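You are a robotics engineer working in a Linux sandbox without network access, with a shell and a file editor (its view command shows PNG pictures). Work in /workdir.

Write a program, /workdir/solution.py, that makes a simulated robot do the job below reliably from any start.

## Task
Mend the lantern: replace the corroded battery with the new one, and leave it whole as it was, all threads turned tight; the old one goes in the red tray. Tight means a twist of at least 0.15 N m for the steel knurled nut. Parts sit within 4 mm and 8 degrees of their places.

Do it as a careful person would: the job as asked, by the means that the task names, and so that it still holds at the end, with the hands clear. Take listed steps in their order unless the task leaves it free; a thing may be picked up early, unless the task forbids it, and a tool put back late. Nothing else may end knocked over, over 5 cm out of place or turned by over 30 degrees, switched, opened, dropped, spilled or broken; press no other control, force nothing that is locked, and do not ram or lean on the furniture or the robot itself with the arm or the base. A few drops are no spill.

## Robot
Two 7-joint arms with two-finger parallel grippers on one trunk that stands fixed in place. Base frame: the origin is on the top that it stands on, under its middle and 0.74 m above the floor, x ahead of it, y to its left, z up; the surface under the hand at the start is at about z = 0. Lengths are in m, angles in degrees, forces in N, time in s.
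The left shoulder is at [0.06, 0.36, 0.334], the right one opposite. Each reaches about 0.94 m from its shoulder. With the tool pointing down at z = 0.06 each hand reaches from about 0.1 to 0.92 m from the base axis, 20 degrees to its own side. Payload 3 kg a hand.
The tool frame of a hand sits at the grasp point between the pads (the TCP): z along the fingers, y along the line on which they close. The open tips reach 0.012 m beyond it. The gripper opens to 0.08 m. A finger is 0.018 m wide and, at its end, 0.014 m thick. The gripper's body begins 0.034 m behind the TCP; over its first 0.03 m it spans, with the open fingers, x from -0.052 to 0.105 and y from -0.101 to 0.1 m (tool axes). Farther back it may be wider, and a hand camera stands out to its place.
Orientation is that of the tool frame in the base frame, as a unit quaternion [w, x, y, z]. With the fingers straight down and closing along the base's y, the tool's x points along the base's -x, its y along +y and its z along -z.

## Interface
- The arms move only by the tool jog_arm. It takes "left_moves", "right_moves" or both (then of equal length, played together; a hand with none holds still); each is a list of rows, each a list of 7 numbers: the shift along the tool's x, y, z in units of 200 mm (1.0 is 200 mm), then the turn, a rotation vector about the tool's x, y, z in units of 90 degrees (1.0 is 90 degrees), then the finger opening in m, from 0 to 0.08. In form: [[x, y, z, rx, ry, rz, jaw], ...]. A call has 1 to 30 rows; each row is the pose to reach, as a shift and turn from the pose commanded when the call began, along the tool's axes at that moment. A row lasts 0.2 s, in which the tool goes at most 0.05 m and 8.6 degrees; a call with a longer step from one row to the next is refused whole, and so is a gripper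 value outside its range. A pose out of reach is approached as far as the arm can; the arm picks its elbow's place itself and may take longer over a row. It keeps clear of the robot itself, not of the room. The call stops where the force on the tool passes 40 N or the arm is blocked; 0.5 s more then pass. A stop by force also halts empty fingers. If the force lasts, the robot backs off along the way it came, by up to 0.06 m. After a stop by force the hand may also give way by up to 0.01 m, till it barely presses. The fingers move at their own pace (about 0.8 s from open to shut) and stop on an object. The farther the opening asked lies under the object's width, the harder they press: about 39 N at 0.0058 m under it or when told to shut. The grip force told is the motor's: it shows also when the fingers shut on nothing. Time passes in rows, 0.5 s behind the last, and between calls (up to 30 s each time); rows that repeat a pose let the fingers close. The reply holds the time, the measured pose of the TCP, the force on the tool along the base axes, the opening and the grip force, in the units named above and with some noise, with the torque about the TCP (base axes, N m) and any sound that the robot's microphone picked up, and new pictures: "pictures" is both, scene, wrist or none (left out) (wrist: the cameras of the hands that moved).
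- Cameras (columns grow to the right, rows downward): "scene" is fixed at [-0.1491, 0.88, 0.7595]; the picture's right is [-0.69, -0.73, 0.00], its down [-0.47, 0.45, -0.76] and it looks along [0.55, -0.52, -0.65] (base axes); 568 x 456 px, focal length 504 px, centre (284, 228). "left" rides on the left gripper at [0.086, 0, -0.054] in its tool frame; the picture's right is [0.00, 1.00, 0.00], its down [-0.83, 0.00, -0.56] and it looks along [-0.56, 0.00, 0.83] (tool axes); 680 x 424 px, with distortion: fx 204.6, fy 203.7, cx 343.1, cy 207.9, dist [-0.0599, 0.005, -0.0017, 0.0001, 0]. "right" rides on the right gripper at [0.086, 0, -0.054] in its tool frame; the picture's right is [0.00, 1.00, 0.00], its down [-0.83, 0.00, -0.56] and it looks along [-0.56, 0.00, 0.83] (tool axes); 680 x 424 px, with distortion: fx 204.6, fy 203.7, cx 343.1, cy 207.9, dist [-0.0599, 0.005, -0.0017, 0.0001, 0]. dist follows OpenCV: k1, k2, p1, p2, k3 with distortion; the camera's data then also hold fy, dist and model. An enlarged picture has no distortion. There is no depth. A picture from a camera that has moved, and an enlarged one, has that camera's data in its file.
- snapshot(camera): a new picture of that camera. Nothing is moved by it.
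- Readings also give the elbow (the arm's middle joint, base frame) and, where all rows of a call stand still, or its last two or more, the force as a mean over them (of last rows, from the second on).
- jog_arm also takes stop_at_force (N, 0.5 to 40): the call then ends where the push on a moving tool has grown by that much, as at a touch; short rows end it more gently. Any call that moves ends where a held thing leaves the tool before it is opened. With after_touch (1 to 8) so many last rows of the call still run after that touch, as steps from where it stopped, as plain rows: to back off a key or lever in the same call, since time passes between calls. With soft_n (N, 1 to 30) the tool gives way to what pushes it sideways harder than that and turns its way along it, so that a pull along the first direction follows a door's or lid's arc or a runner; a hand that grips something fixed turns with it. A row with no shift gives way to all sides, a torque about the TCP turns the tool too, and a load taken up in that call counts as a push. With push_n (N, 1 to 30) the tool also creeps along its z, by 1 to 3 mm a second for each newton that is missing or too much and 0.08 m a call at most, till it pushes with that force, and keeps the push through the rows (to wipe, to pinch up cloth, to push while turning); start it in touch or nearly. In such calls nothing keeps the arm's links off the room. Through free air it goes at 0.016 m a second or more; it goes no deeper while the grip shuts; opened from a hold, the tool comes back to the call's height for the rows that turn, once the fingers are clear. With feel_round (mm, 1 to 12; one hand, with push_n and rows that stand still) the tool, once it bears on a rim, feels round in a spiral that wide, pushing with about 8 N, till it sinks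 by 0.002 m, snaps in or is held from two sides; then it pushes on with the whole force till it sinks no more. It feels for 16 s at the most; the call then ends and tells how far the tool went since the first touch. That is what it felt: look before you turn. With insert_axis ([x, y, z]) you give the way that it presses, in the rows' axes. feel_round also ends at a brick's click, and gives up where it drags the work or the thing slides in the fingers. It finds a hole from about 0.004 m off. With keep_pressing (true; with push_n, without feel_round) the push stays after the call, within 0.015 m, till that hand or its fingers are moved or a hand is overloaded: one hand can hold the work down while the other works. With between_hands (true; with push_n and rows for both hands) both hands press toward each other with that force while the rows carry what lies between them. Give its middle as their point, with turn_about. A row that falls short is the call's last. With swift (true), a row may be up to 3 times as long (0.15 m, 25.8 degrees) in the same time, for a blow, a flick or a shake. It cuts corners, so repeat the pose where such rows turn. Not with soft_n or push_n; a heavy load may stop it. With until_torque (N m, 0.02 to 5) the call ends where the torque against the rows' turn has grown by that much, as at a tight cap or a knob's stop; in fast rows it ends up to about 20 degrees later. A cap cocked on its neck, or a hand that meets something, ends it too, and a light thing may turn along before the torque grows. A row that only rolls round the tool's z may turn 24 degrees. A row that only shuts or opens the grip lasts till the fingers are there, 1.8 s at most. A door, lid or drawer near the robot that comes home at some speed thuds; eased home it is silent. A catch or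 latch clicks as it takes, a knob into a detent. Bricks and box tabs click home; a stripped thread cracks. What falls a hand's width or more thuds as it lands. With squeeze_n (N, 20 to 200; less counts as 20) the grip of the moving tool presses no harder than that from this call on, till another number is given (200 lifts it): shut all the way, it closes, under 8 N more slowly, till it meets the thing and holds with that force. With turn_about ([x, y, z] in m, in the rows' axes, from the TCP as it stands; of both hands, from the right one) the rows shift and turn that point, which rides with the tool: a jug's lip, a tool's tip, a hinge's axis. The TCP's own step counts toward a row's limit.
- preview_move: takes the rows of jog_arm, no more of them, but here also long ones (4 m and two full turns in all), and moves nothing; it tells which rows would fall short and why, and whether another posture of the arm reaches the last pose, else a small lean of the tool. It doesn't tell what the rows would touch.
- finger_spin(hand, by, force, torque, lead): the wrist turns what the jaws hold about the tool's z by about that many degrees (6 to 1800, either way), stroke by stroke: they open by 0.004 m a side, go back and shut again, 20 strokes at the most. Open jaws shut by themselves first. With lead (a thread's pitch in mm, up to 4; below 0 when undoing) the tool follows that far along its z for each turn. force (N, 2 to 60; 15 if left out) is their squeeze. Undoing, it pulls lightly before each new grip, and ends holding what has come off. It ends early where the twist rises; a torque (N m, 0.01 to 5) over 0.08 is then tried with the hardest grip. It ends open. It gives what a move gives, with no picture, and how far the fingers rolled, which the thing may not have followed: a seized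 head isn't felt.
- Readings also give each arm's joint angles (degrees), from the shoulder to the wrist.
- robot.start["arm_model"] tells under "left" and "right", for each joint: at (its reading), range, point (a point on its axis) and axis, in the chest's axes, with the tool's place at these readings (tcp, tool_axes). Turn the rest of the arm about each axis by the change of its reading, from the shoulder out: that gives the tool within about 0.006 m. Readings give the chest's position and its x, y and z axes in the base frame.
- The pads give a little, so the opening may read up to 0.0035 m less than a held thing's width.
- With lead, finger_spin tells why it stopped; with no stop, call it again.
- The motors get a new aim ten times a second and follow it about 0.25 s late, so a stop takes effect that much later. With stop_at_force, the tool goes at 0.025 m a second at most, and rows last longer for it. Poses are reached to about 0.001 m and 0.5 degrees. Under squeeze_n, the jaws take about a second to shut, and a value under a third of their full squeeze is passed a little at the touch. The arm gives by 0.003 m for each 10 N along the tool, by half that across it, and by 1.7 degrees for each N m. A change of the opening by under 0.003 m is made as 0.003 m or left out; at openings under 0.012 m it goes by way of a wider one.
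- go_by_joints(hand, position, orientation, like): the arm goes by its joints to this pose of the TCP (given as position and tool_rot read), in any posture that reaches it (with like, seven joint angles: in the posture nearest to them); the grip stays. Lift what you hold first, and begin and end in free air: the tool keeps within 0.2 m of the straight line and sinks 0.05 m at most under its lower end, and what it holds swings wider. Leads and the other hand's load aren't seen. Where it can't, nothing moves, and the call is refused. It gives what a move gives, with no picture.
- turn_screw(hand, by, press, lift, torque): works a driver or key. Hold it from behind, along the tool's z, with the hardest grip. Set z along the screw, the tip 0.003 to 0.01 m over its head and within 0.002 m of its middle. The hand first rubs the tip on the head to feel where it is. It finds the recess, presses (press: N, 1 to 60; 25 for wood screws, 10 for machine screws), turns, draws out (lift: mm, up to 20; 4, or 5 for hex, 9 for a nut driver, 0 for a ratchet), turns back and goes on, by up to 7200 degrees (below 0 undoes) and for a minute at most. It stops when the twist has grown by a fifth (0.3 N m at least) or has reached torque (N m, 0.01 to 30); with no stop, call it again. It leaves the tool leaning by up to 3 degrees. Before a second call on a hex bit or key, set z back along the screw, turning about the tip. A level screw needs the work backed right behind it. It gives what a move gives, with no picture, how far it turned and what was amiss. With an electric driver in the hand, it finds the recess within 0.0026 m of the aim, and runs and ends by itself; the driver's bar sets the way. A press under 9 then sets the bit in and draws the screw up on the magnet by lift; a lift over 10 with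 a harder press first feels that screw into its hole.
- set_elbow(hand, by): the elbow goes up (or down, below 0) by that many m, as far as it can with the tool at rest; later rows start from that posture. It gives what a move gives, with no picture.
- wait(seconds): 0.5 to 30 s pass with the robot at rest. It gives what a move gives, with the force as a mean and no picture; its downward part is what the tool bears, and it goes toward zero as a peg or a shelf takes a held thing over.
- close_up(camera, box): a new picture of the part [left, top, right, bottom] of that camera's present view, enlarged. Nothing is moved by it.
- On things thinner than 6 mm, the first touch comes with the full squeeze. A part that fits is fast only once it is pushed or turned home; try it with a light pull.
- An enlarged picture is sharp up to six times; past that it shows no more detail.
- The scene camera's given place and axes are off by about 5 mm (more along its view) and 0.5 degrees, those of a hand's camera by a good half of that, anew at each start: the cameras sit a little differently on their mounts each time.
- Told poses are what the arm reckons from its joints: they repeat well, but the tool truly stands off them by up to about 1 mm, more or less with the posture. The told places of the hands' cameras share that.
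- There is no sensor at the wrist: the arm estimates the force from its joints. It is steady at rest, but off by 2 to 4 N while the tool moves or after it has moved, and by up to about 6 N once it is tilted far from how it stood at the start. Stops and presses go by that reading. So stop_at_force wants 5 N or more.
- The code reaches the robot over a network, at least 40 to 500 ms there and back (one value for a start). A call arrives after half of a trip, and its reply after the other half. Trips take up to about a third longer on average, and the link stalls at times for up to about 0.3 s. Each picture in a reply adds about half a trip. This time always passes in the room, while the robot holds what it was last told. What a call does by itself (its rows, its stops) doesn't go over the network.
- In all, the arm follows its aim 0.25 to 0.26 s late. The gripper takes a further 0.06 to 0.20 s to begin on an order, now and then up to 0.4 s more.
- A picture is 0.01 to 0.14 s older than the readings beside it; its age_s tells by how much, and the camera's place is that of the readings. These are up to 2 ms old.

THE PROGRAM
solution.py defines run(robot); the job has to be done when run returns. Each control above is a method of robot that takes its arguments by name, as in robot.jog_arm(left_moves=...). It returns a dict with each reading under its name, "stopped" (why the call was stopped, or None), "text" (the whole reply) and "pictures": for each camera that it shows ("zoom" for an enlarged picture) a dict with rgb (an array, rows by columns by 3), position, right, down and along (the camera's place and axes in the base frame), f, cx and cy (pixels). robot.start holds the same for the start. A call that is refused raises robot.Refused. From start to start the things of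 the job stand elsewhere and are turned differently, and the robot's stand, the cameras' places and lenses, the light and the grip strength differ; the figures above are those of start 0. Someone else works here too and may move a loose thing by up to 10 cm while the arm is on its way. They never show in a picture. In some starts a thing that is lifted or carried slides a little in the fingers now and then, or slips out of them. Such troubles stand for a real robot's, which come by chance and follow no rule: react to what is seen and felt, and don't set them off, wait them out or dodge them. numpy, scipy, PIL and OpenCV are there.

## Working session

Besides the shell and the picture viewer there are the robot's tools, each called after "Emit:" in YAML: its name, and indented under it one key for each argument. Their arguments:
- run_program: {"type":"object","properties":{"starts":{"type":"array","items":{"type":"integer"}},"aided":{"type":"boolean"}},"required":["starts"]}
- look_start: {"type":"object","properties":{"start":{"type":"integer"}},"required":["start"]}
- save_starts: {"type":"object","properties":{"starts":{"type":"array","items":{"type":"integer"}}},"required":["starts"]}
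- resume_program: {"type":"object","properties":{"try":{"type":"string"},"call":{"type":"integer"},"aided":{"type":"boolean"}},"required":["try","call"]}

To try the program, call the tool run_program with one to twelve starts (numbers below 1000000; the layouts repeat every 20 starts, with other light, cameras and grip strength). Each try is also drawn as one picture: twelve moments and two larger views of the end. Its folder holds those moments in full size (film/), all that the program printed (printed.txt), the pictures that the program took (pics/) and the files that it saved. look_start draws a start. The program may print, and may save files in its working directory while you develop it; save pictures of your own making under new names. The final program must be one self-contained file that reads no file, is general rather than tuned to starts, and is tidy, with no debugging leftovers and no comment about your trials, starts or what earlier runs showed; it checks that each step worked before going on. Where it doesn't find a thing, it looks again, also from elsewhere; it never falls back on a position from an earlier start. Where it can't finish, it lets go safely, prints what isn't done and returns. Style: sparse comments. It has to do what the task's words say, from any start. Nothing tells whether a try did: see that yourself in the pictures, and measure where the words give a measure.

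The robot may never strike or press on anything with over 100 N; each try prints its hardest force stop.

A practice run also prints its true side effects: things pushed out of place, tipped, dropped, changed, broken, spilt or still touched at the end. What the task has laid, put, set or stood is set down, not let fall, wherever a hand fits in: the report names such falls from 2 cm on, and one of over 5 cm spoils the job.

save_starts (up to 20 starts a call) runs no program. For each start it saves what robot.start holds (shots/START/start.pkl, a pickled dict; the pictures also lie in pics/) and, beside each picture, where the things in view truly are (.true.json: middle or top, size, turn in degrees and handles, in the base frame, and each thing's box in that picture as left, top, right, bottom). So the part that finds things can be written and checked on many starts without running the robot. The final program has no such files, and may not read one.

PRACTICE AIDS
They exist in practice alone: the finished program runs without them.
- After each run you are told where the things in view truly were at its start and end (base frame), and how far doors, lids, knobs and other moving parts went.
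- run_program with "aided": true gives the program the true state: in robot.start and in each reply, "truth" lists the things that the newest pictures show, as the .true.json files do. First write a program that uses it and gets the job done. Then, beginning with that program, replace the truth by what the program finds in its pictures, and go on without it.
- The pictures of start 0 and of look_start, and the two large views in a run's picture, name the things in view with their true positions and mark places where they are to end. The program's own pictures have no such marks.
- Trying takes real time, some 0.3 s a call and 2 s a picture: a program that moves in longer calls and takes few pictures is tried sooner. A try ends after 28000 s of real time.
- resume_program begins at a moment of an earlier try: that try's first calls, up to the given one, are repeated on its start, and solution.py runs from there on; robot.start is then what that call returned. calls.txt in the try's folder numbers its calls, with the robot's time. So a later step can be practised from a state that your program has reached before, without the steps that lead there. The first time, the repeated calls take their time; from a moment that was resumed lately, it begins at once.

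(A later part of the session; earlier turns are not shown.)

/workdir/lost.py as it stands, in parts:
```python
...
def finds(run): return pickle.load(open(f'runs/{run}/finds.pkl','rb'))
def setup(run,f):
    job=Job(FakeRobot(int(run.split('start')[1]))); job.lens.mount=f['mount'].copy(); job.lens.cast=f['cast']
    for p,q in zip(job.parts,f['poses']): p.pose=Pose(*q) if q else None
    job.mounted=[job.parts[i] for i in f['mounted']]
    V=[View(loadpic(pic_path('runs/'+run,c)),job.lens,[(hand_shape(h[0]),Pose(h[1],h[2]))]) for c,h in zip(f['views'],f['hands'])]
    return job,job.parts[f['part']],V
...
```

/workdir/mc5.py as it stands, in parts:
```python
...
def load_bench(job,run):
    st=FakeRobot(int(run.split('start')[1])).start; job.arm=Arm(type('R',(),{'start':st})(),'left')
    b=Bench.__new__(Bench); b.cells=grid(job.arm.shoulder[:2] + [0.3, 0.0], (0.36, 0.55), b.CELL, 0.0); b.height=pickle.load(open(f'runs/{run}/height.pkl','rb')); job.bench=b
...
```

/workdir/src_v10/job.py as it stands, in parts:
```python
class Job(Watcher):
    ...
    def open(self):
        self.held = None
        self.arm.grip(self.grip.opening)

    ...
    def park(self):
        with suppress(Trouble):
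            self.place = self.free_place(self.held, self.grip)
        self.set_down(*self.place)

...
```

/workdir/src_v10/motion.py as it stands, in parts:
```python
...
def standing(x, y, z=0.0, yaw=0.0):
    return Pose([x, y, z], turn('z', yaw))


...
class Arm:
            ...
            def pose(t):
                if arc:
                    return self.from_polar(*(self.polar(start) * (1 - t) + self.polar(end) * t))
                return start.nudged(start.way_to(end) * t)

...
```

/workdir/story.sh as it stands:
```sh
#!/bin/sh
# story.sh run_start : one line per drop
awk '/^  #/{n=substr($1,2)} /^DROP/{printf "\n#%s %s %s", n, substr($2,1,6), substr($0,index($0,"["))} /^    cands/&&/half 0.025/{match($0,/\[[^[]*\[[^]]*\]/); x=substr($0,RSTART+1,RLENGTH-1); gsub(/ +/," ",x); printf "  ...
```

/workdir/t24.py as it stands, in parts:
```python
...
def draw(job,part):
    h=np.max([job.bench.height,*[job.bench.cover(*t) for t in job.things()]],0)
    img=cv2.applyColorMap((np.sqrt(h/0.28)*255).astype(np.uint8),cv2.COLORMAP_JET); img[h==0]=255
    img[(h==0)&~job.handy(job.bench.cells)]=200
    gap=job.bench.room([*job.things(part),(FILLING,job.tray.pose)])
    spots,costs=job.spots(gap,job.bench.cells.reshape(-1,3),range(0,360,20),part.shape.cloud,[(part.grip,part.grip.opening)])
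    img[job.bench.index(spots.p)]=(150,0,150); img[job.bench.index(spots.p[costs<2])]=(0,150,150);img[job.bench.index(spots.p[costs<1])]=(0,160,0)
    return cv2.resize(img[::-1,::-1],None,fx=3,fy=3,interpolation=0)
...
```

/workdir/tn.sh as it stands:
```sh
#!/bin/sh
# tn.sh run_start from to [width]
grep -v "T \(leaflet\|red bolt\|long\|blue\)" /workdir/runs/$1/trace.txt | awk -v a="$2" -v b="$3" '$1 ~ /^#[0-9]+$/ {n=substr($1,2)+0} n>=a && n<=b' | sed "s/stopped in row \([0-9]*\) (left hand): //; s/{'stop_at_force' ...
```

Emit:
run_program:
  starts: [272,273,274,275,276,277,278,279,281,284,288,290]

```text
start 272: the program ran to its end; ended at 1199 s after 509 calls; force stops 0; side effects: none; picture: runs/047_start272/film.png
truly, at the start (base frame, m): orange lantern middle [0.298, 0.413, 0.074], turned -79.0 degrees; new battery middle [0.331, 0.223, 0.053], turned -84.0 degrees; lantern hood middle [0.321, 0.417, 0.101], turned -79.0 degrees; lantern handle middle [0.321, 0.417, 0.147], turned -79.0 degrees; steel knurled nut middle [0.313, 0.459, 0.138], turned -79.0 degrees; steel knurled nut middle [0.329, 0.375, 0.138], turned -79.0 degrees; scrap tray top [0.295, 0.578, 0.004], turned -67.0 degrees; leaflet middle [0.582, -0.12, 0.133], turned -90.0 degrees; leaflet middle [0.549, 0.468, 0.133], turned -91.0 degrees; long valve cover middle [0.398, 0.03, 0.007], turned -90.0 degrees; red tray middle [0.295, 0.578, 0.015], turned -67.0 degrees; red bolt carton middle [0.408, 0.284, 0.01], turned -98.0 degrees; rubber valve cap middle [0.283, 0.094, 0.006], turned -90.0 degrees; rubber valve cap middle [0.283, 0.048, 0.006], turned -90.0 degrees
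truly, at the end (base frame, m): orange lantern middle [0.299, 0.415, 0.074], turned -79.0 degrees; new battery middle [0.321, 0.419, 0.058], turned -79.0 degrees; contact bridge middle [0.321, 0.419, 0.111], turned -79.0 degrees; lantern hood middle [0.321, 0.419, 0.101], turned -80.0 degrees; lantern handle middle [0.32, 0.419, 0.147], turned -79.0 degrees; steel knurled nut middle [0.313, 0.461, 0.138], turned 62.0 degrees; steel knurled nut middle [0.329, 0.377, 0.138], turned 125.0 degrees; corroded battery middle [0.295, 0.578, 0.057], turned -90.0 degrees; scrap tray top [0.295, 0.578, 0.004], turned -67.0 degrees; leaflet middle [0.549, 0.468, 0.133], turned -91.0 degrees; red bolt carton middle [0.408, 0.284, 0.01], turned -98.0 degrees; red tray middle [0.295, 0.578, 0.015], turned -67.0 degrees; plate pack middle [0.371, -0.416, 0.06], turned -90.0 degrees; plate pack middle [0.371, -0.478, 0.06], turned -90.0 degrees; plate pack middle [0.265, -0.416, 0.06], turned -90.0 degrees; plate pack middle [0.265, -0.478, 0.06], turned -90.0 degrees
truly, parts that move: flat brown box inner wall turns from 90 (shut) to 0 (open) degrees: 0 at the start, 0 to 0 on the way, 0 at the end; flat brown box right front ear turns from 90 (shut) to 0 (open) degrees: -0 at the start, -0 to -0 on the way, -0 at the end; flat brown box wall top turns from 90 (shut) to 0 (open) degrees: -0 at the start, -0 to -0 on the way, -0 at the end; flat brown box right side turns from 90 (shut) to 0 (open) degrees: -0 at the start, -0 to -0 on the way, -0 at the end; flat brown box right back ear turns from 90 (shut) to 0 (open) degrees: 0 at the start, 0 to 0 on the way, 0 at the end; flat brown box front wall turns from 90 (shut) to 0 (open) degrees: -0 at the start, -0 to -0 on the way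, -0 at the end
!! #393 the nut is not between the fingers
t=1199 calls=509

start 273: the program ran to its end; ended at 962 s after 476 calls; force stops 0; side effects: none; picture: runs/047_start273/film.png
truly, at the start (base frame, m): orange lantern middle [0.286, 0.422, 0.074], turned -92.0 degrees; new battery middle [0.234, 0.224, 0.053], turned -85.0 degrees; lantern hood middle [0.309, 0.422, 0.101], turned -92.0 degrees; lantern handle middle [0.309, 0.422, 0.147], turned -92.0 degrees; steel knurled nut middle [0.31, 0.465, 0.138], turned -92.0 degrees; steel knurled nut middle [0.307, 0.379, 0.138], turned -92.0 degrees; scrap tray top [0.151, 0.612, 0.004], turned -69.0 degrees; leaflet middle [0.582, -0.12, 0.133], turned -90.0 degrees; long valve cover middle [0.398, 0.03, 0.007], turned -90.0 degrees; leaflet middle [0.583, 0.347, 0.133], turned -90.0 degrees; refilled battery middle [0.298, -0.12, 0.058], turned -90.0 degrees; rubber valve cap middle [0.283, 0.048, 0.006], turned -90.0 degrees; rubber valve cap middle [0.283, 0.002, 0.006], turned -90.0 degrees; rubber valve cap middle [0.283, 0.094, 0.006], turned -90.0 degrees; red bolt carton middle [0.408, 0.284, 0.01], turned -98.0 degrees
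truly, at the end (base frame, m): orange lantern middle [0.286, 0.424, 0.074], turned -92.0 degrees; new battery middle [0.31, 0.423, 0.058], turned -93.0 degrees; contact bridge middle [0.309, 0.424, 0.111], turned -93.0 degrees; lantern hood middle [0.309, 0.423, 0.101], turned -92.0 degrees; lantern handle middle [0.308, 0.423, 0.147], turned -92.0 degrees; steel knurled nut middle [0.311, 0.466, 0.138], turned 110.0 degrees; steel knurled nut middle [0.307, 0.38, 0.138], turned 2.0 degrees; corroded battery middle [0.167, 0.625, 0.057], turned -78.0 degrees; scrap tray top [0.151, 0.612, 0.004], turned -69.0 degrees; leaflet middle [0.583, 0.347, 0.133], turned -90.0 degrees; red bolt carton middle [0.408, 0.284, 0.01], turned -98.0 degrees; plate pack middle [0.371, -0.416, 0.06], turned -90.0 degrees; plate pack middle [0.371, -0.478, 0.06], turned -90.0 degrees; plate pack middle [0.265, -0.416, 0.06], turned -90.0 degrees; plate pack middle [0.265, -0.478, 0.06], turned -90.0 degrees; red tray middle [0.151, 0.612, 0.015], turned -69.0 degrees
truly, parts that move: flat brown box inner wall turns from 90 (shut) to 0 (open) degrees: 0 at the start, 0 to 0 on the way, 0 at the end; flat brown box right front ear turns from 90 (shut) to 0 (open) degrees: -0 at the start, -0 to -0 on the way, -0 at the end; flat brown box wall top turns from 90 (shut) to 0 (open) degrees: -0 at the start, -0 to -0 on the way, -0 at the end; flat brown box front wall turns from 90 (shut) to 0 (open) degrees: -0 at the start, -0 to -0 on the way, -0 at the end; flat brown box right side turns from 90 (shut) to 0 (open) degrees: -0 at the start, -0 to -0 on the way, -0 at the end; flat brown box left front ear turns from 90 (shut) to 0 (open) degrees: -0 at the start, -0 to -0 on the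 way, -0 at the end
t=962 calls=476

start 274: the program ran to its end; ended at 951 s after 477 calls; force stops 0; side effects: none; picture: runs/047_start274/film.png
truly, at the start (base frame, m): orange lantern middle [0.273, 0.408, 0.074], turned -89.0 degrees; new battery middle [0.196, 0.293, 0.053], turned -72.0 degrees; lantern hood middle [0.296, 0.409, 0.101], turned -89.0 degrees; lantern handle middle [0.296, 0.409, 0.147], turned -89.0 degrees; steel knurled nut middle [0.295, 0.452, 0.138], turned -89.0 degrees; steel knurled nut middle [0.296, 0.366, 0.138], turned -89.0 degrees; scrap tray top [0.188, 0.575, 0.004], turned -71.0 degrees; leaflet middle [0.582, -0.12, 0.133], turned -90.0 degrees; long valve cover middle [0.398, 0.03, 0.007], turned -90.0 degrees; refilled battery middle [0.298, -0.12, 0.058], turned -90.0 degrees; rubber valve cap middle [0.283, 0.002, 0.006], turned -90.0 degrees; rubber valve cap middle [0.283, 0.048, 0.006], turned -90.0 degrees; rubber valve cap middle [0.283, 0.094, 0.006], turned -90.0 degrees; leaflet middle [0.601, 0.381, 0.133], turned -96.0 degrees; rubber valve cap middle [0.233, 0.002, 0.006], turned -90.0 degrees; rubber valve cap middle [0.233, 0.048, 0.006], turned -90.0 degrees
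truly, at the end (base frame, m): orange lantern middle [0.274, 0.409, 0.074], turned -89.0 degrees; new battery middle [0.297, 0.41, 0.058], turned -89.0 degrees; contact bridge middle [0.297, 0.411, 0.111], turned -89.0 degrees; lantern hood middle [0.297, 0.41, 0.101], turned -89.0 degrees; lantern handle middle [0.296, 0.41, 0.147], turned -89.0 degrees; steel knurled nut middle [0.296, 0.453, 0.138], turned 110.0 degrees; steel knurled nut middle [0.298, 0.367, 0.138], turned -41.0 degrees; corroded battery middle [0.194, 0.591, 0.057], turned -82.0 degrees; red bolt carton middle [0.408, 0.284, 0.01], turned -98.0 degrees; leaflet middle [0.601, 0.381, 0.133], turned -96.0 degrees; plate pack middle [0.371, -0.416, 0.06], turned -90.0 degrees; plate pack middle [0.371, -0.478, 0.06], turned -90.0 degrees; plate pack middle [0.265, -0.416, 0.06], turned -90.0 degrees; red tray middle [0.188, 0.575, 0.015], turned -71.0 degrees; plate pack middle [0.265, -0.478, 0.06], turned -90.0 degrees; drying board middle [0.318, -0.478, 0.01], turned -90.0 degrees
truly, parts that move: flat brown box inner wall turns from 90 (shut) to 0 (open) degrees: 0 at the start, 0 to 0 on the way, 0 at the end; flat brown box right front ear turns from 90 (shut) to 0 (open) degrees: -0 at the start, -0 to -0 on the way, -0 at the end; flat brown box wall top turns from 90 (shut) to 0 (open) degrees: -0 at the start, -0 to -0 on the way, -0 at the end; flat brown box front wall turns from 90 (shut) to 0 (open) degrees: -0 at the start, -0 to -0 on the way, -0 at the end
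t=951 calls=477

start 275: the program ran to its end; ended at 1263 s after 521 calls; force stops 0; side effects: none; picture: runs/047_start275/film.png
truly, at the start (base frame, m): orange lantern middle [0.23, 0.386, 0.074], turned -63.0 degrees; new battery middle [0.21, 0.269, 0.053], turned -88.0 degrees; lantern hood middle [0.251, 0.396, 0.101], turned -63.0 degrees; lantern handle middle [0.251, 0.396, 0.147], turned -63.0 degrees; steel knurled nut middle [0.232, 0.434, 0.138], turned -63.0 degrees; steel knurled nut middle [0.27, 0.358, 0.138], turned -63.0 degrees; scrap tray top [0.302, 0.586, 0.004], turned -119.0 degrees; leaflet middle [0.582, -0.12, 0.133], turned -90.0 degrees; red tray middle [0.302, 0.586, 0.015], turned -119.0 degrees; long valve cover middle [0.398, 0.03, 0.007], turned -90.0 degrees; red bolt carton middle [0.408, 0.284, 0.01], turned -98.0 degrees; leaflet middle [0.593, 0.418, 0.133], turned -88.0 degrees; rubber valve cap middle [0.283, 0.094, 0.006], turned -90.0 degrees; rubber valve cap middle [0.283, 0.048, 0.006], turned -90.0 degrees
truly, at the end (base frame, m): orange lantern middle [0.231, 0.388, 0.074], turned -62.0 degrees; new battery middle [0.251, 0.398, 0.058], turned -63.0 degrees; contact bridge middle [0.252, 0.399, 0.111], turned -62.0 degrees; lantern hood middle [0.252, 0.398, 0.101], turned -63.0 degrees; lantern handle middle [0.252, 0.398, 0.147], turned -63.0 degrees; steel knurled nut middle [0.232, 0.437, 0.138], turned -70.0 degrees; steel knurled nut middle [0.272, 0.361, 0.138], turned 120.0 degrees; corroded battery middle [0.304, 0.583, 0.057], turned -76.0 degrees; scrap tray top [0.302, 0.586, 0.004], turned -119.0 degrees; red tray middle [0.302, 0.586, 0.015], turned -119.0 degrees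; red bolt carton middle [0.408, 0.284, 0.01], turned -98.0 degrees; plate pack middle [0.371, -0.416, 0.06], turned -90.0 degrees; plate pack middle [0.371, -0.478, 0.06], turned -90.0 degrees; plate pack middle [0.265, -0.416, 0.06], turned -90.0 degrees; plate pack middle [0.265, -0.478, 0.06], turned -90.0 degrees; leaflet middle [0.593, 0.418, 0.133], turned -88.0 degrees
truly, parts that move: flat brown box right front ear turns from 90 (shut) to 0 (open) degrees: -0 at the start, -0 to -0 on the way, -0 at the end; flat brown box inner wall turns from 90 (shut) to 0 (open) degrees: 0 at the start, 0 to 0 on the way, 0 at the end; flat brown box wall top turns from 90 (shut) to 0 (open) degrees: -0 at the start, -0 to -0 on the way, -0 at the end; flat brown box front wall turns from 90 (shut) to 0 (open) degrees: -0 at the start, -0 to -0 on the way, -0 at the end; flat brown box right side turns from 90 (shut) to 0 (open) degrees: -0 at the start, -0 to -0 on the way, -0 at the end; flat brown box left side turns from 90 (shut) to 0 (open) degrees: -0 at the start, -0 to -0 on the way, -0 at the end; flat brown box left front ear turns from 90 (shut) to 0 (open) degrees: -0 at the start, -0 to -0 on the way, -0 at the end
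!! #257 the contact bridge is not where it was
t=1262 calls=521

start 276: the program ran to its end; ended at 1163 s after 484 calls; force stops 0; side effects: none; picture: runs/047_start276/film.png
truly, at the start (base frame, m): orange lantern middle [0.276, 0.367, 0.074], turned -109.0 degrees; new battery middle [0.265, 0.213, 0.053], turned -88.0 degrees; lantern hood middle [0.297, 0.359, 0.101], turned -109.0 degrees; lantern handle middle [0.297, 0.359, 0.147], turned -109.0 degrees; steel knurled nut middle [0.312, 0.4, 0.138], turned -109.0 degrees; steel knurled nut middle [0.283, 0.319, 0.138], turned -109.0 degrees; scrap tray top [0.303, 0.58, 0.004], turned -56.0 degrees; leaflet middle [0.607, 0.396, 0.133], turned -86.0 degrees; leaflet middle [0.582, -0.12, 0.133], turned -90.0 degrees; long valve cover middle [0.398, 0.03, 0.007], turned -90.0 degrees; rubber valve cap middle [0.283, 0.094, 0.006], turned -90.0 degrees; rubber valve cap middle [0.283, 0.048, 0.006], turned -90.0 degrees; red bolt carton middle [0.408, 0.284, 0.01], turned -98.0 degrees; red tray middle [0.303, 0.58, 0.015], turned -56.0 degrees; rubber valve cap middle [0.283, 0.002, 0.006], turned -90.0 degrees; refilled battery middle [0.298, -0.12, 0.058], turned -90.0 degrees
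truly, at the end (base frame, m): orange lantern middle [0.276, 0.368, 0.074], turned -110.0 degrees; new battery middle [0.297, 0.361, 0.058], turned -110.0 degrees; lantern hood middle [0.298, 0.361, 0.101], turned -109.0 degrees; lantern handle middle [0.298, 0.36, 0.147], turned -109.0 degrees; steel knurled nut middle [0.313, 0.401, 0.138], turned 148.0 degrees; steel knurled nut middle [0.284, 0.32, 0.138], turned 100.0 degrees; corroded battery middle [0.303, 0.579, 0.057], turned -76.0 degrees; red bolt carton middle [0.408, 0.284, 0.01], turned -98.0 degrees; plate pack middle [0.371, -0.416, 0.06], turned -90.0 degrees; leaflet middle [0.607, 0.396, 0.133], turned -86.0 degrees; plate pack middle [0.371, -0.478, 0.06], turned -90.0 degrees; plate pack middle [0.265, -0.416, 0.06], turned -90.0 degrees; plate pack middle [0.265, -0.478, 0.06], turned -90.0 degrees; red tray middle [0.303, 0.58, 0.015], turned -56.0 degrees; rubber valve cap middle [0.283, 0.094, 0.006], turned -90.0 degrees; drying board middle [0.318, -0.478, 0.01], turned -90.0 degrees
truly, parts that move: flat brown box right front ear turns from 90 (shut) to 0 (open) degrees: -0 at the start, -0 to -0 on the way, -0 at the end; flat brown box inner wall turns from 90 (shut) to 0 (open) degrees: 0 at the start, 0 to 0 on the way, 0 at the end; flat brown box wall top turns from 90 (shut) to 0 (open) degrees: -0 at the start, -0 to -0 on the way, -0 at the end; flat brown box front wall turns from 90 (shut) to 0 (open) degrees: -0 at the start, -0 to -0 on the way, -0 at the end; flat brown box right side turns from 90 (shut) to 0 (open) degrees: -0 at the start, -0 to -0 on the way, -0 at the end; flat brown box left front ear turns from 90 (shut) to 0 (open) degrees: -0 at the start, -0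 to -0 on the way, -0 at the end
t=1163 calls=484

start 277: the program ran to its end; ended at 974 s after 474 calls; force stops 0; side effects: none; picture: runs/047_start277/film.png
truly, at the start (base frame, m): orange lantern middle [0.241, 0.414, 0.074], turned -98.0 degrees; new battery middle [0.216, 0.307, 0.053], turned -78.0 degrees; lantern hood middle [0.264, 0.411, 0.101], turned -98.0 degrees; lantern handle middle [0.264, 0.411, 0.147], turned -98.0 degrees; steel knurled nut middle [0.27, 0.454, 0.138], turned -98.0 degrees; steel knurled nut middle [0.258, 0.369, 0.138], turned -98.0 degrees; scrap tray top [0.247, 0.627, 0.004], turned -61.0 degrees; leaflet middle [0.567, 0.328, 0.133], turned -96.0 degrees; leaflet middle [0.582, -0.12, 0.133], turned -90.0 degrees; long valve cover middle [0.398, 0.03, 0.007], turned -90.0 degrees; red bolt carton middle [0.408, 0.284, 0.01], turned -98.0 degrees; red tray middle [0.247, 0.627, 0.015], turned -61.0 degrees; rubber valve cap middle [0.283, 0.094, 0.006], turned -90.0 degrees; rubber valve cap middle [0.283, 0.048, 0.006], turned -90.0 degrees; rubber valve cap middle [0.283, 0.002, 0.006], turned -90.0 degrees; refilled battery middle [0.298, -0.12, 0.058], turned -90.0 degrees
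truly, at the end (base frame, m): orange lantern middle [0.241, 0.416, 0.074], turned -99.0 degrees; new battery middle [0.263, 0.412, 0.058], turned -99.0 degrees; lantern hood middle [0.263, 0.412, 0.101], turned -99.0 degrees; lantern handle middle [0.263, 0.412, 0.147], turned -99.0 degrees; steel knurled nut middle [0.27, 0.455, 0.138], turned 101.0 degrees; steel knurled nut middle [0.258, 0.37, 0.138], turned 117.0 degrees; corroded battery middle [0.246, 0.626, 0.057], turned -90.0 degrees; red bolt carton middle [0.408, 0.284, 0.01], turned -98.0 degrees; leaflet middle [0.567, 0.328, 0.133], turned -96.0 degrees; plate pack middle [0.371, -0.416, 0.06], turned -90.0 degrees; plate pack middle [0.371, -0.478, 0.06], turned -90.0 degrees; plate pack middle [0.265, -0.416, 0.06], turned -90.0 degrees; plate pack middle [0.265, -0.478, 0.06], turned -90.0 degrees; red tray middle [0.247, 0.627, 0.015], turned -61.0 degrees; drying board middle [0.318, -0.478, 0.01], turned -90.0 degrees
truly, parts that move: flat brown box right front ear turns from 90 (shut) to 0 (open) degrees: -0 at the start, -0 to -0 on the way, -0 at the end; flat brown box inner wall turns from 90 (shut) to 0 (open) degrees: 0 at the start, 0 to 0 on the way, 0 at the end; flat brown box wall top turns from 90 (shut) to 0 (open) degrees: -0 at the start, -0 to -0 on the way, -0 at the end; flat brown box front wall turns from 90 (shut) to 0 (open) degrees: -0 at the start, -0 to -0 on the way, -0 at the end; flat brown box right side turns from 90 (shut) to 0 (open) degrees: -0 at the start, -0 to -0 on the way, -0 at the end
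t=974 calls=474

start 278: the program ran to its end; ended at 1116 s after 530 calls; force stops 0; side effects: none; picture: runs/047_start278/film.png
truly, at the start (base frame, m): orange lantern middle [0.247, 0.354, 0.074], turned -71.0 degrees; new battery middle [0.276, 0.231, 0.053], turned -122.0 degrees; lantern hood middle [0.268, 0.362, 0.101], turned -71.0 degrees; lantern handle middle [0.268, 0.362, 0.147], turned -71.0 degrees; steel knurled nut middle [0.254, 0.402, 0.138], turned -71.0 degrees; steel knurled nut middle [0.282, 0.321, 0.138], turned -71.0 degrees; scrap tray top [0.302, 0.507, 0.004], turned -89.0 degrees; leaflet middle [0.582, -0.12, 0.133], turned -90.0 degrees; long valve cover middle [0.398, 0.03, 0.007], turned -90.0 degrees; refilled battery middle [0.298, -0.12, 0.058], turned -90.0 degrees; rubber valve cap middle [0.283, 0.002, 0.006], turned -90.0 degrees; rubber valve cap middle [0.283, 0.048, 0.006], turned -90.0 degrees; rubber valve cap middle [0.283, 0.094, 0.006], turned -90.0 degrees; rubber valve cap middle [0.233, 0.002, 0.006], turned -90.0 degrees; rubber valve cap middle [0.233, 0.048, 0.006], turned -90.0 degrees; leaflet middle [0.604, 0.447, 0.133], turned -92.0 degrees
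truly, at the end (base frame, m): orange lantern middle [0.245, 0.354, 0.074], turned -71.0 degrees; new battery middle [0.266, 0.361, 0.058], turned -71.0 degrees; lantern hood middle [0.267, 0.361, 0.101], turned -71.0 degrees; lantern handle middle [0.266, 0.361, 0.147], turned -71.0 degrees; steel knurled nut middle [0.253, 0.402, 0.138], turned 141.0 degrees; steel knurled nut middle [0.281, 0.321, 0.138], turned -44.0 degrees; corroded battery middle [0.323, 0.516, 0.057], turned -75.0 degrees; red tray middle [0.303, 0.507, 0.015], turned -89.0 degrees; red bolt carton middle [0.408, 0.284, 0.01], turned -98.0 degrees; plate pack middle [0.371, -0.416, 0.06], turned -90.0 degrees; plate pack middle [0.371, -0.478, 0.06], turned -90.0 degrees; plate pack middle [0.265, -0.416, 0.06], turned -90.0 degrees; plate pack middle [0.265, -0.478, 0.06], turned -90.0 degrees; leaflet middle [0.604, 0.447, 0.133], turned -92.0 degrees; drying board middle [0.318, -0.478, 0.01], turned -90.0 degrees; rubber valve cap middle [0.283, 0.094, 0.006], turned -90.0 degrees
truly, parts that move: flat brown box inner wall turns from 90 (shut) to 0 (open) degrees: 0 at the start, 0 to 0 on the way, 0 at the end; flat brown box right front ear turns from 90 (shut) to 0 (open) degrees: -0 at the start, -0 to -0 on the way, -0 at the end; flat brown box wall top turns from 90 (shut) to 0 (open) degrees: -0 at the start, -0 to -0 on the way, -0 at the end; flat brown box front wall turns from 90 (shut) to 0 (open) degrees: -0 at the start, -0 to -0 on the way, -0 at the end; flat brown box left front ear turns from 90 (shut) to 0 (open) degrees: -0 at the start, -0 to -0 on the way, -0 at the end
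!! #313 the nut is not between the fingers
!! #505 no grip on the lantern is in reach
t=1116 calls=530

start 279: the program ran to its end; ended at 1050 s after 479 calls; force stops 0; side effects: none; picture: runs/047_start279/film.png
truly, at the start (base frame, m): orange lantern middle [0.235, 0.379, 0.074], turned -84.0 degrees; new battery middle [0.209, 0.224, 0.053], turned -120.0 degrees; lantern hood middle [0.258, 0.381, 0.101], turned -84.0 degrees; lantern handle middle [0.258, 0.381, 0.147], turned -84.0 degrees; steel knurled nut middle [0.253, 0.424, 0.138], turned -84.0 degrees; steel knurled nut middle [0.263, 0.339, 0.138], turned -84.0 degrees; scrap tray top [0.272, 0.555, 0.004], turned -92.0 degrees; leaflet middle [0.57, 0.365, 0.133], turned -85.0 degrees; leaflet middle [0.582, -0.12, 0.133], turned -90.0 degrees; red tray middle [0.272, 0.555, 0.015], turned -92.0 degrees; red bolt carton middle [0.408, 0.284, 0.01], turned -98.0 degrees; long valve cover middle [0.398, 0.03, 0.007], turned -90.0 degrees; rubber valve cap middle [0.283, 0.048, 0.006], turned -90.0 degrees; rubber valve cap middle [0.283, 0.094, 0.006], turned -90.0 degrees; refilled battery middle [0.298, -0.12, 0.058], turned -90.0 degrees
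truly, at the end (base frame, m): orange lantern middle [0.234, 0.379, 0.074], turned -84.0 degrees; new battery middle [0.258, 0.382, 0.058], turned -84.0 degrees; lantern hood middle [0.257, 0.381, 0.101], turned -84.0 degrees; lantern handle middle [0.257, 0.381, 0.147], turned -84.0 degrees; steel knurled nut middle [0.252, 0.425, 0.138], turned -50.0 degrees; steel knurled nut middle [0.262, 0.339, 0.138], turned 119.0 degrees; corroded battery middle [0.296, 0.572, 0.057], turned -75.0 degrees; scrap tray top [0.272, 0.555, 0.004], turned -92.0 degrees; red bolt carton middle [0.408, 0.284, 0.01], turned -98.0 degrees; red tray middle [0.272, 0.555, 0.015], turned -92.0 degrees; leaflet middle [0.57, 0.365, 0.133], turned -85.0 degrees; plate pack middle [0.371, -0.416, 0.06], turned -90.0 degrees; plate pack middle [0.371, -0.478, 0.06], turned -90.0 degrees; plate pack middle [0.265, -0.416, 0.06], turned -90.0 degrees; plate pack middle [0.265, -0.478, 0.06], turned -90.0 degrees; drying board middle [0.318, -0.478, 0.01], turned -90.0 degrees
truly, parts that move: flat brown box inner wall turns from 90 (shut) to 0 (open) degrees: 0 at the start, 0 to 0 on the way, 0 at the end; flat brown box right front ear turns from 90 (shut) to 0 (open) degrees: -0 at the start, -0 to -0 on the way, -0 at the end; flat brown box wall top turns from 90 (shut) to 0 (open) degrees: -0 at the start, -0 to -0 on the way, -0 at the end; flat brown box front wall turns from 90 (shut) to 0 (open) degrees: -0 at the start, -0 to -0 on the way, -0 at the end; flat brown box right side turns from 90 (shut) to 0 (open) degrees: -0 at the start, -0 to -0 on the way, -0 at the end
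t=1050 calls=479

start 281: the program ran to its end; ended at 1320 s after 583 calls; force stops 0; side effects: none; picture: runs/047_start281/film.png
truly, at the start (base frame, m): orange lantern middle [0.231, 0.401, 0.074], turned -83.0 degrees; new battery middle [0.337, 0.326, 0.053], turned -90.0 degrees; lantern hood middle [0.254, 0.403, 0.101], turned -83.0 degrees; lantern handle middle [0.254, 0.403, 0.147], turned -83.0 degrees; steel knurled nut middle [0.248, 0.446, 0.138], turned -83.0 degrees; steel knurled nut middle [0.259, 0.361, 0.138], turned -83.0 degrees; scrap tray top [0.235, 0.641, 0.004], turned -67.0 degrees; leaflet middle [0.582, -0.12, 0.133], turned -90.0 degrees; leaflet middle [0.607, 0.409, 0.133], turned -94.0 degrees; long valve cover middle [0.398, 0.03, 0.007], turned -90.0 degrees; red bolt carton middle [0.408, 0.284, 0.01], turned -98.0 degrees; refilled battery middle [0.298, -0.12, 0.058], turned -90.0 degrees; rubber valve cap middle [0.283, 0.048, 0.006], turned -90.0 degrees; rubber valve cap middle [0.283, 0.094, 0.006], turned -90.0 degrees; rubber valve cap middle [0.283, 0.002, 0.006], turned -90.0 degrees
truly, at the end (base frame, m): 
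truly, parts that move: flat brown box inner wall turns from 90 (shut) to 0 (open) degrees: 0 at the start, 0 to 0 on the way, -0 at the end; flat brown box right front ear turns from 90 (shut) to 0 (open) degrees: -0 at the start, -0 to -0 on the way, 0 at the end; flat brown box wall top turns from 90 (shut) to 0 (open) degrees: -0 at the start, -0 to -0 on the way, -0 at the end; flat brown box front wall turns from 90 (shut) to 0 (open) degrees: -0 at the start, -0 to -0 on the way, 0 at the end; flat brown box right side turns from 90 (shut) to 0 (open) degrees: -0 at the start, -0.1 to -0 on the way, -0.1 at the end
!! #152 stopped in row 4 (left hand): the held thing left the tool; 
!! #198 stopped in row 2 (left hand): the held thing left the tool; 
!! #298 the nut is nowhere to be seen
!! #451 the contact bridge is not where it was
!! #473 the hand met something at the contact bridge
!! #481 the hand met something at the contact bridge
!! #489 the hand met something at the contact bridge
!! #492 the contact bridge is out of reach
!! #508 the contact bridge is out of reach
!! #525 the contact bridge is out of reach
!! #542 the contact bridge is out of reach
!! #559 the contact bridge is out of reach
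!! #576 the contact bridge is out of reach
!! #576 the contact bridge is out of reach
Stopped: the contact bridge is out of reach. Not done: fit the contact bridge; fit the hood; fit the handle; fit and tighten the nuts; stand the lantern back; lift the hand clear
t=1320 calls=583

start 284: the program ran to its end; ended at 1037 s after 497 calls; force stops 0; side effects: none; picture: runs/047_start284/film.png
truly, at the start (base frame, m): orange lantern middle [0.289, 0.418, 0.074], turned -99.0 degrees; new battery middle [0.325, 0.298, 0.053], turned -60.0 degrees; lantern hood middle [0.311, 0.415, 0.101], turned -99.0 degrees; lantern handle middle [0.311, 0.415, 0.147], turned -99.0 degrees; steel knurled nut middle [0.318, 0.457, 0.138], turned -99.0 degrees; steel knurled nut middle [0.305, 0.372, 0.138], turned -99.0 degrees; scrap tray top [0.338, 0.589, 0.004], turned -122.0 degrees; leaflet middle [0.582, -0.12, 0.133], turned -90.0 degrees; leaflet middle [0.613, 0.321, 0.133], turned -89.0 degrees; red tray middle [0.338, 0.589, 0.015], turned -122.0 degrees; long valve cover middle [0.398, 0.03, 0.007], turned -90.0 degrees
truly, at the end (base frame, m): orange lantern middle [0.29, 0.419, 0.074], turned -99.0 degrees; new battery middle [0.313, 0.416, 0.058], turned -100.0 degrees; lantern hood middle [0.313, 0.416, 0.101], turned -98.0 degrees; lantern handle middle [0.312, 0.415, 0.147], turned -99.0 degrees; steel knurled nut middle [0.32, 0.458, 0.138], turned 101.0 degrees; steel knurled nut middle [0.306, 0.373, 0.138], turned 53.0 degrees; corroded battery middle [0.339, 0.589, 0.057], turned -90.0 degrees; scrap tray top [0.338, 0.589, 0.004], turned -122.0 degrees; red bolt carton middle [0.408, 0.284, 0.01], turned -98.0 degrees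; red tray middle [0.338, 0.589, 0.015], turned -122.0 degrees; plate pack middle [0.371, -0.416, 0.06], turned -90.0 degrees; leaflet middle [0.613, 0.321, 0.133], turned -89.0 degrees; plate pack middle [0.371, -0.478, 0.06], turned -90.0 degrees; plate pack middle [0.265, -0.416, 0.06], turned -90.0 degrees; plate pack middle [0.265, -0.478, 0.06], turned -90.0 degrees; drying board middle [0.318, -0.478, 0.01], turned -90.0 degrees
truly, parts that move: flat brown box inner wall turns from 90 (shut) to 0 (open) degrees: 0 at the start, 0 to 0 on the way, 0 at the end; flat brown box right front ear turns from 90 (shut) to 0 (open) degrees: -0 at the start, -0 to -0 on the way, -0 at the end; flat brown box wall top turns from 90 (shut) to 0 (open) degrees: -0 at the start, -0 to -0 on the way, -0 at the end; flat brown box front wall turns from 90 (shut) to 0 (open) degrees: -0 at the start, -0 to -0 on the way, -0 at the end; flat brown box left front ear turns from 90 (shut) to 0 (open) degrees: -0 at the start, -0 to -0 on the way, -0 at the end
!! #276 the arm fell short
t=1037 calls=497

start 288: the program ran to its end; ended at 1051 s after 476 calls; force stops 0; side effects: none; picture: runs/047_start288/film.png
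truly, at the start (base frame, m): orange lantern middle [0.296, 0.421, 0.074], turned -79.0 degrees; new battery middle [0.202, 0.277, 0.053], turned -124.0 degrees; lantern hood middle [0.319, 0.426, 0.101], turned -79.0 degrees; lantern handle middle [0.319, 0.426, 0.147], turned -79.0 degrees; steel knurled nut middle [0.311, 0.468, 0.138], turned -79.0 degrees; steel knurled nut middle [0.327, 0.383, 0.138], turned -79.0 degrees; scrap tray top [0.207, 0.607, 0.004], turned -90.0 degrees; red tray middle [0.207, 0.607, 0.015], turned -90.0 degrees; leaflet middle [0.582, -0.12, 0.133], turned -90.0 degrees; leaflet middle [0.608, 0.339, 0.133], turned -84.0 degrees; long valve cover middle [0.398, 0.03, 0.007], turned -90.0 degrees; red bolt carton middle [0.408, 0.284, 0.01], turned -98.0 degrees; blue gauge carton middle [0.368, 0.82, 0.01], turned -86.0 degrees; flat brown box right front ear middle [0.288, 0.821, 0.002], turned to -0.0 degrees (shut 90.0, open 0.0); flat brown box inner wall middle [0.183, 0.77, 0.002], turned to 0.0 degrees (shut 90.0, open 0.0); refilled battery middle [0.298, -0.12, 0.058], turned -90.0 degrees
truly, at the end (base frame, m): orange lantern middle [0.297, 0.422, 0.074], turned -78.0 degrees; new battery middle [0.318, 0.426, 0.058], turned -78.0 degrees; contact bridge middle [0.318, 0.426, 0.111], turned -78.0 degrees; lantern hood middle [0.319, 0.427, 0.101], turned -79.0 degrees; lantern handle middle [0.319, 0.426, 0.147], turned -79.0 degrees; steel knurled nut middle [0.31, 0.469, 0.138], turned 139.0 degrees; steel knurled nut middle [0.328, 0.385, 0.138], turned 50.0 degrees; corroded battery middle [0.229, 0.625, 0.057], turned -75.0 degrees; scrap tray top [0.207, 0.607, 0.004], turned -90.0 degrees; red bolt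 carton middle [0.408, 0.284, 0.01], turned -98.0 degrees; leaflet middle [0.608, 0.339, 0.133], turned -84.0 degrees; plate pack middle [0.371, -0.416, 0.06], turned -90.0 degrees; plate pack middle [0.371, -0.478, 0.06], turned -90.0 degrees; plate pack middle [0.265, -0.416, 0.06], turned -90.0 degrees; plate pack middle [0.265, -0.478, 0.06], turned -90.0 degrees; red tray middle [0.207, 0.607, 0.015], turned -90.0 degrees
truly, parts that move: flat brown box right front ear turns from 90 (shut) to 0 (open) degrees: -0 at the start, -0 to -0 on the way, -0 at the end; flat brown box inner wall turns from 90 (shut) to 0 (open) degrees: 0 at the start, 0 to 0 on the way, 0 at the end; flat brown box wall top turns from 90 (shut) to 0 (open) degrees: -0 at the start, -0 to -0 on the way, -0 at the end; flat brown box front wall turns from 90 (shut) to 0 (open) degrees: -0 at the start, -0 to -0 on the way, -0 at the end; flat brown box right side turns from 90 (shut) to 0 (open) degrees: -0 at the start, -0 to -0 on the way, -0 at the end
t=1050 calls=476

start 290: the program ran to its end; ended at 1012 s after 510 calls; force stops 0; side effects: none; picture: runs/047_start290/film.png
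truly, at the start (base frame, m): orange lantern middle [0.261, 0.389, 0.074], turned -69.0 degrees; new battery middle [0.297, 0.268, 0.053], turned -93.0 degrees; lantern hood middle [0.282, 0.397, 0.101], turned -69.0 degrees; lantern handle middle [0.282, 0.397, 0.147], turned -69.0 degrees; steel knurled nut middle [0.267, 0.438, 0.138], turned -69.0 degrees; steel knurled nut middle [0.297, 0.357, 0.138], turned -69.0 degrees; scrap tray top [0.275, 0.571, 0.004], turned -110.0 degrees; leaflet middle [0.59, 0.384, 0.133], turned -83.0 degrees; leaflet middle [0.582, -0.12, 0.133], turned -90.0 degrees; long valve cover middle [0.398, 0.03, 0.007], turned -90.0 degrees; red tray middle [0.275, 0.571, 0.015], turned -110.0 degrees; red bolt carton middle [0.408, 0.284, 0.01], turned -98.0 degrees
truly, at the end (base frame, m): orange lantern middle [0.261, 0.391, 0.074], turned -69.0 degrees; new battery middle [0.282, 0.399, 0.058], turned -70.0 degrees; lantern hood middle [0.282, 0.399, 0.101], turned -70.0 degrees; lantern handle middle [0.282, 0.399, 0.147], turned -70.0 degrees; steel knurled nut middle [0.268, 0.439, 0.138], turned 140.0 degrees; steel knurled nut middle [0.298, 0.359, 0.138], turned 133.0 degrees; corroded battery middle [0.282, 0.588, 0.057], turned -75.0 degrees; scrap tray top [0.275, 0.571, 0.004], turned -110.0 degrees; red bolt carton middle [0.408, 0.284, 0.01], turned -98.0 degrees; red tray middle [0.275, 0.571, 0.015], turned -110.0 degrees; leaflet middle [0.59, 0.384, 0.133], turned -83.0 degrees; plate pack middle [0.371, -0.416, 0.06], turned -90.0 degrees; plate pack middle [0.371, -0.478, 0.06], turned -90.0 degrees; plate pack middle [0.265, -0.416, 0.06], turned -90.0 degrees; plate pack middle [0.265, -0.478, 0.06],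 turned -90.0 degrees; drying board middle [0.318, -0.478, 0.01], turned -90.0 degrees
truly, parts that move: flat brown box inner wall turns from 90 (shut) to 0 (open) degrees: 0 at the start, 0 to 0 on the way, 0 at the end; flat brown box right front ear turns from 90 (shut) to 0 (open) degrees: -0 at the start, -0 to -0 on the way, -0 at the end; flat brown box wall top turns from 90 (shut) to 0 (open) degrees: -0 at the start, -0 to -0 on the way, -0 at the end; flat brown box front wall turns from 90 (shut) to 0 (open) degrees: -0 at the start, -0 to -0 on the way, -0 at the end; flat brown box right side turns from 90 (shut) to 0 (open) degrees: -0 at the start, -0 to -0 on the way, -0 at the end; flat brown box left side turns from 90 (shut) to 0 (open) degrees: -0 at the start, -0 to -0 on the way, -0 at the end
t=1012 calls=510
```

```bash
cd /workdir && ./story.sh 047_start281 1200; ./tn.sh 047_start281 148 495 170 | grep "cands [cn].* half 0.[123]\|parking\|grip [prs]\|!!\|BRIDGE\|STOP touch" | grep -v "sf6" | cut -c1-170 | head -60
```

```text
 ML !152(stopped in row 4 (left hand): the ) studs0.87 !198(stopped in row 2 (left hand): the ) {0.14 0.26 r1 [380 810 11]} {0.10 0.22 r1 [482 779 11]} {0.10 0.29 r1 [522 582 11]} {0.17 0.33 r1 [379 834 11]} {0.13 0.29 r1 [526 559 11]} {0.13 0.29 r1 [537 618 11]} {0.19 0.34 r1 [377 841 11]} {0.08 0.24 r1 [ 66 446 11]} {0.04 0.16 r1 [ -9 796 11]} {0.06 0.29 r2 [318 548 138]} {0.05 0.30 r0 [360 466 138]} !298(the nut is nowhere to be seen) {0.17 0.40 r1 [381 838 23]} {0.10 0.22 r1 [484 780 11]} {0.15 0.30 r1 [524 557 11]} {0.19 0.41 r2 [379 838 17]} {0.16 0.35 r1 [526 553 11]} {0.53 0.61 r2 [333 852 7]} G {0.64 0.86 r0 [410 400 52]} !451(the contact bridge is not where it) {0.75 0.85 r0 [464 527 6]} G !473(the hand met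 something at the cont) G !481(the hand met something at the cont) G !489(the hand met something at the cont) !492(the contact bridge is out of reach) {0.58 0.66 r0 [464 527 6]} !508(the contact bridge is out of reach) {0.78 0.87 r0 [464 527 6]} !525(the contact bridge is out of reach) {0.84 0.95 r0 [464 527 6]} !542(the contact bridge is out of reach) {0.86 0.98 r0 [464 527 6]} !559(the contact bridge is out of reach) {0.86 0.98 r0 [464 527 6]} !576(the contact bridge 
    parking [0.3899 0.6898 0.    ] rest 0 tip 0 lean 0 cz 0.0 effort 0.00 1.0s
!! Trouble the held thing left the tool; the commanded pose is now the measured one
    parking [0.3899 0.6898 0.    ] rest 0 tip 0 lean 0 cz 0.0 effort 0.00 0.6s
!! Trouble the held thing left the tool; the commanded pose is now the measured one
    cands nut half 0.13 2.7s [0.31 0.53 r1 [379 807  11]] [0.23 0.43 r1 [380 805  11]] [0.21 0.48 r0 [379 804   7]] [0.20 0.54 r0 [377 804  25]]
    cands nut half 0.2 6.7s [0.44 0.74 r1 [378 840  11]] [0.41 0.72 r1 [379 805  11]] [0.40 0.70 r1 [381 806  11]] [0.27 0.61 r0 [377 840   7]]
    cands nut half 0.35 11.3s [0.22 0.65 r2 [379 839  25]] [0.15 0.55 r2 [ 53 449   7]] [0.15 0.56 r0 [375 843  25]] [0.14 0.50 r0 [ 78 446   7]]
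    cands nut half 0.13 0.6s [0.09 0.43 r2 [318 544 138]] [0.07 0.37 r0 [359 470 138]] [0.04 0.24 r2 [375 472 138]]
!! Trouble the nut is nowhere to be seen
    cands nut half 0.13 2.3s [0.32 0.56 r1 [381 812  11]] [0.27 0.47 r1 [379 808  11]] [0.20 0.45 r2 [379 806   7]] [0.19 0.44 r0 [378 816   7]]
    cands nut half 0.2 6.0s [0.38 0.66 r1 [378 839  11]] [0.38 0.66 r1 [382 805  11]] [0.35 0.64 r1 [379 812  11]] [0.18 0.42 r2 [529 552   7]]
    parking [0.3999 0.7098 0.    ] rest 0 tip 0 lean 0 cz 0.0 effort 0.00 0.4s
    parking [0.3399 0.1898 0.    ] rest 0 tip 0 lean 0 cz 0.0 effort 0.00 0.5s
    fit BRIDGE see [0.3411 0.5058 0.105 ] yaw -54.2 tilt 0.0 moved [-0.4 -0.3  0. ] -0.4 share 0.97 
    parking [0.4199 0.5698 0.    ] rest 0 tip 0 lean 0 cz 0.0 effort 0.21 1.0s
    fit BRIDGE see [0.42   0.5698 0.    ] yaw -140.4 tilt 0.0 moved [ 0.1 -0.   0. ] -0.4 share 0.99 
    grip regrasp [ 0. -1. 84.] w 0.0470 lean 10 effort 0.00 0.9s
    parking [0.4099 0.3998 0.    ] rest 0 tip 0 lean 10 cz 0.0 effort 0.00 1.0s
    grip plain [  0.   0. 100.] w 0.0470 lean 0 effort 0.00 0.1s
    grip plain [ 0.  0. 14.] w 0.0194 lean 0 effort 0.21 0.1s
    fit BRIDGE see [0.4181 0.5673 0.    ] yaw -139.9 tilt 0.0 moved [-1.8 -2.5  0. ] 0.5 share 0.09 
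!! Trouble the contact bridge is not where it was
    cands contact bridge half 0.13 3.6s [0.64 0.86 r0 [464 527   6]] [0.64 0.85 r0 [464 527   6]] [0.47 0.84 r3 [464 526   6]] [0.40 0.73 r3 [467 529   6]]
    grip regrasp [20.  0. 16.] w 0.0194 lean 10 effort 5.76 0.8s
    parking [0.3799 0.3698 0.    ] rest 0 tip 10 lean 0 cz 0.0 effort 0.31 0.8s
    fit BRIDGE see [0.4641 0.5266 0.    ] yaw -143.9 tilt 0.0 moved [-0.1 -0.8  0. ] 0.1 share 0.98 
  #473 t1087 jog12 sf7 [0.444, 0.5119, 0.0429] yaw -143.8 tilt 9.9 f [0.3, 1.5, 3.1] w 0.0319 q [-13  19 -12] STOP touch  
!! Trouble the hand met something at the contact bridge
    grip regrasp [20.  0. 16.] w 0.0194 lean 10 effort 6.76 0.9s
    parking [0.3799 0.3698 0.    ] rest 0 tip 10 lean 0 cz 0.0 effort 0.31 0.9s
    fit BRIDGE see [0.4642 0.5265 0.    ] yaw -143.8 tilt 0.0 moved [ 0.1 -0.1  0. ] 0.0 share 0.98 
  #481 t1096 jog12 sf7 [0.4447, 0.5128, 0.0428] yaw -143.8 tilt 10.1 f [-1.4, 1.2, 10.3] w 0.0319 q [-14  19 -12] STOP touch  
!! Trouble the hand met something at the contact bridge
    grip regrasp [20.  0. 16.] w 0.0194 lean 10 effort 7.76 0.8s
    parking [0.3799 0.3698 0.    ] rest 0 tip 10 lean 0 cz 0.0 effort 0.31 0.9s
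    fit BRIDGE see [0.464  0.5265 0.    ] yaw -143.8 tilt 0.0 moved [-0.2  0.   0. ] -0.0 share 0.98 
  #489 t1106 jog12 sf7 [0.4449, 0.5119, 0.0429] yaw -143.7 tilt 9.8 f [-1.0, 1.3, 1.6] w 0.0319 q [-14  19 -12] STOP touch  
!! Trouble the hand met something at the contact bridge
!! Trouble the contact bridge is out of reach
```

```bash
cd /workdir && cat > t46.py <<'EOF'
from t24 import *
run='047_start281'
F=[f for f in finds(run) if f['call']>451][1]
job,part,V=setup(run,F); load_bench(job,run)
part.pose=standing(0.464,0.5265,0,-143.8)
for p in job.parts: print(p.name,p.pose.p,round(p.pose.yaw))
img=draw(job,part)
cv2.imwrite('v/park.png',img)
EOF
python3 t46.py; ls runs/047_start281/film | head -20; python3 - <<'EOF'
from PIL import Image
import glob
a=Image.open('/workdir/v/park.png'); fs=sorted(glob.glob('/workdir/runs/047_start281/film/*'))
b=Image.open(fs[-1]); c=Image.open(fs[-2]); print(a.size,b.size,fs[-2:])
M=Image.new('RGB',(a.width+b.width,max(a.height,b.height))); M.paste(a,(0,0)); M.paste(b,(a.width,0)); M.save('/workdir/v/a.png')
EOF
```

```text
lantern [ 0.3412  0.506  -0.    ] -54
corroded battery [0.2338 0.6382 0.004 ] -60
contact bridge [0.464  0.5265 0.    ] -144
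hood [0.3402 0.1898 0.    ] -40
handle [0.4006 0.7096 0.    ] 180
nut [0.4494 0.6403 0.    ] -2
nut [0.3332 0.8519 0.014 ] -48
new battery [0.3417 0.5058 0.005 ] -54
red tray [0.2364 0.6394 0.    ] 23
00_0s.png
01_40s.png
02_81s.png
03_137s.png
04_196s.png
05_290s.png
06_459s.png
07_648s.png
08_854s.png
09_998s.png
10_1164s.png
11_1320s.png
(663, 435) (640, 400) ['/workdir/runs/047_start281/film/10_1164s.png', '/workdir/runs/047_start281/film/11_1320s.png']
```

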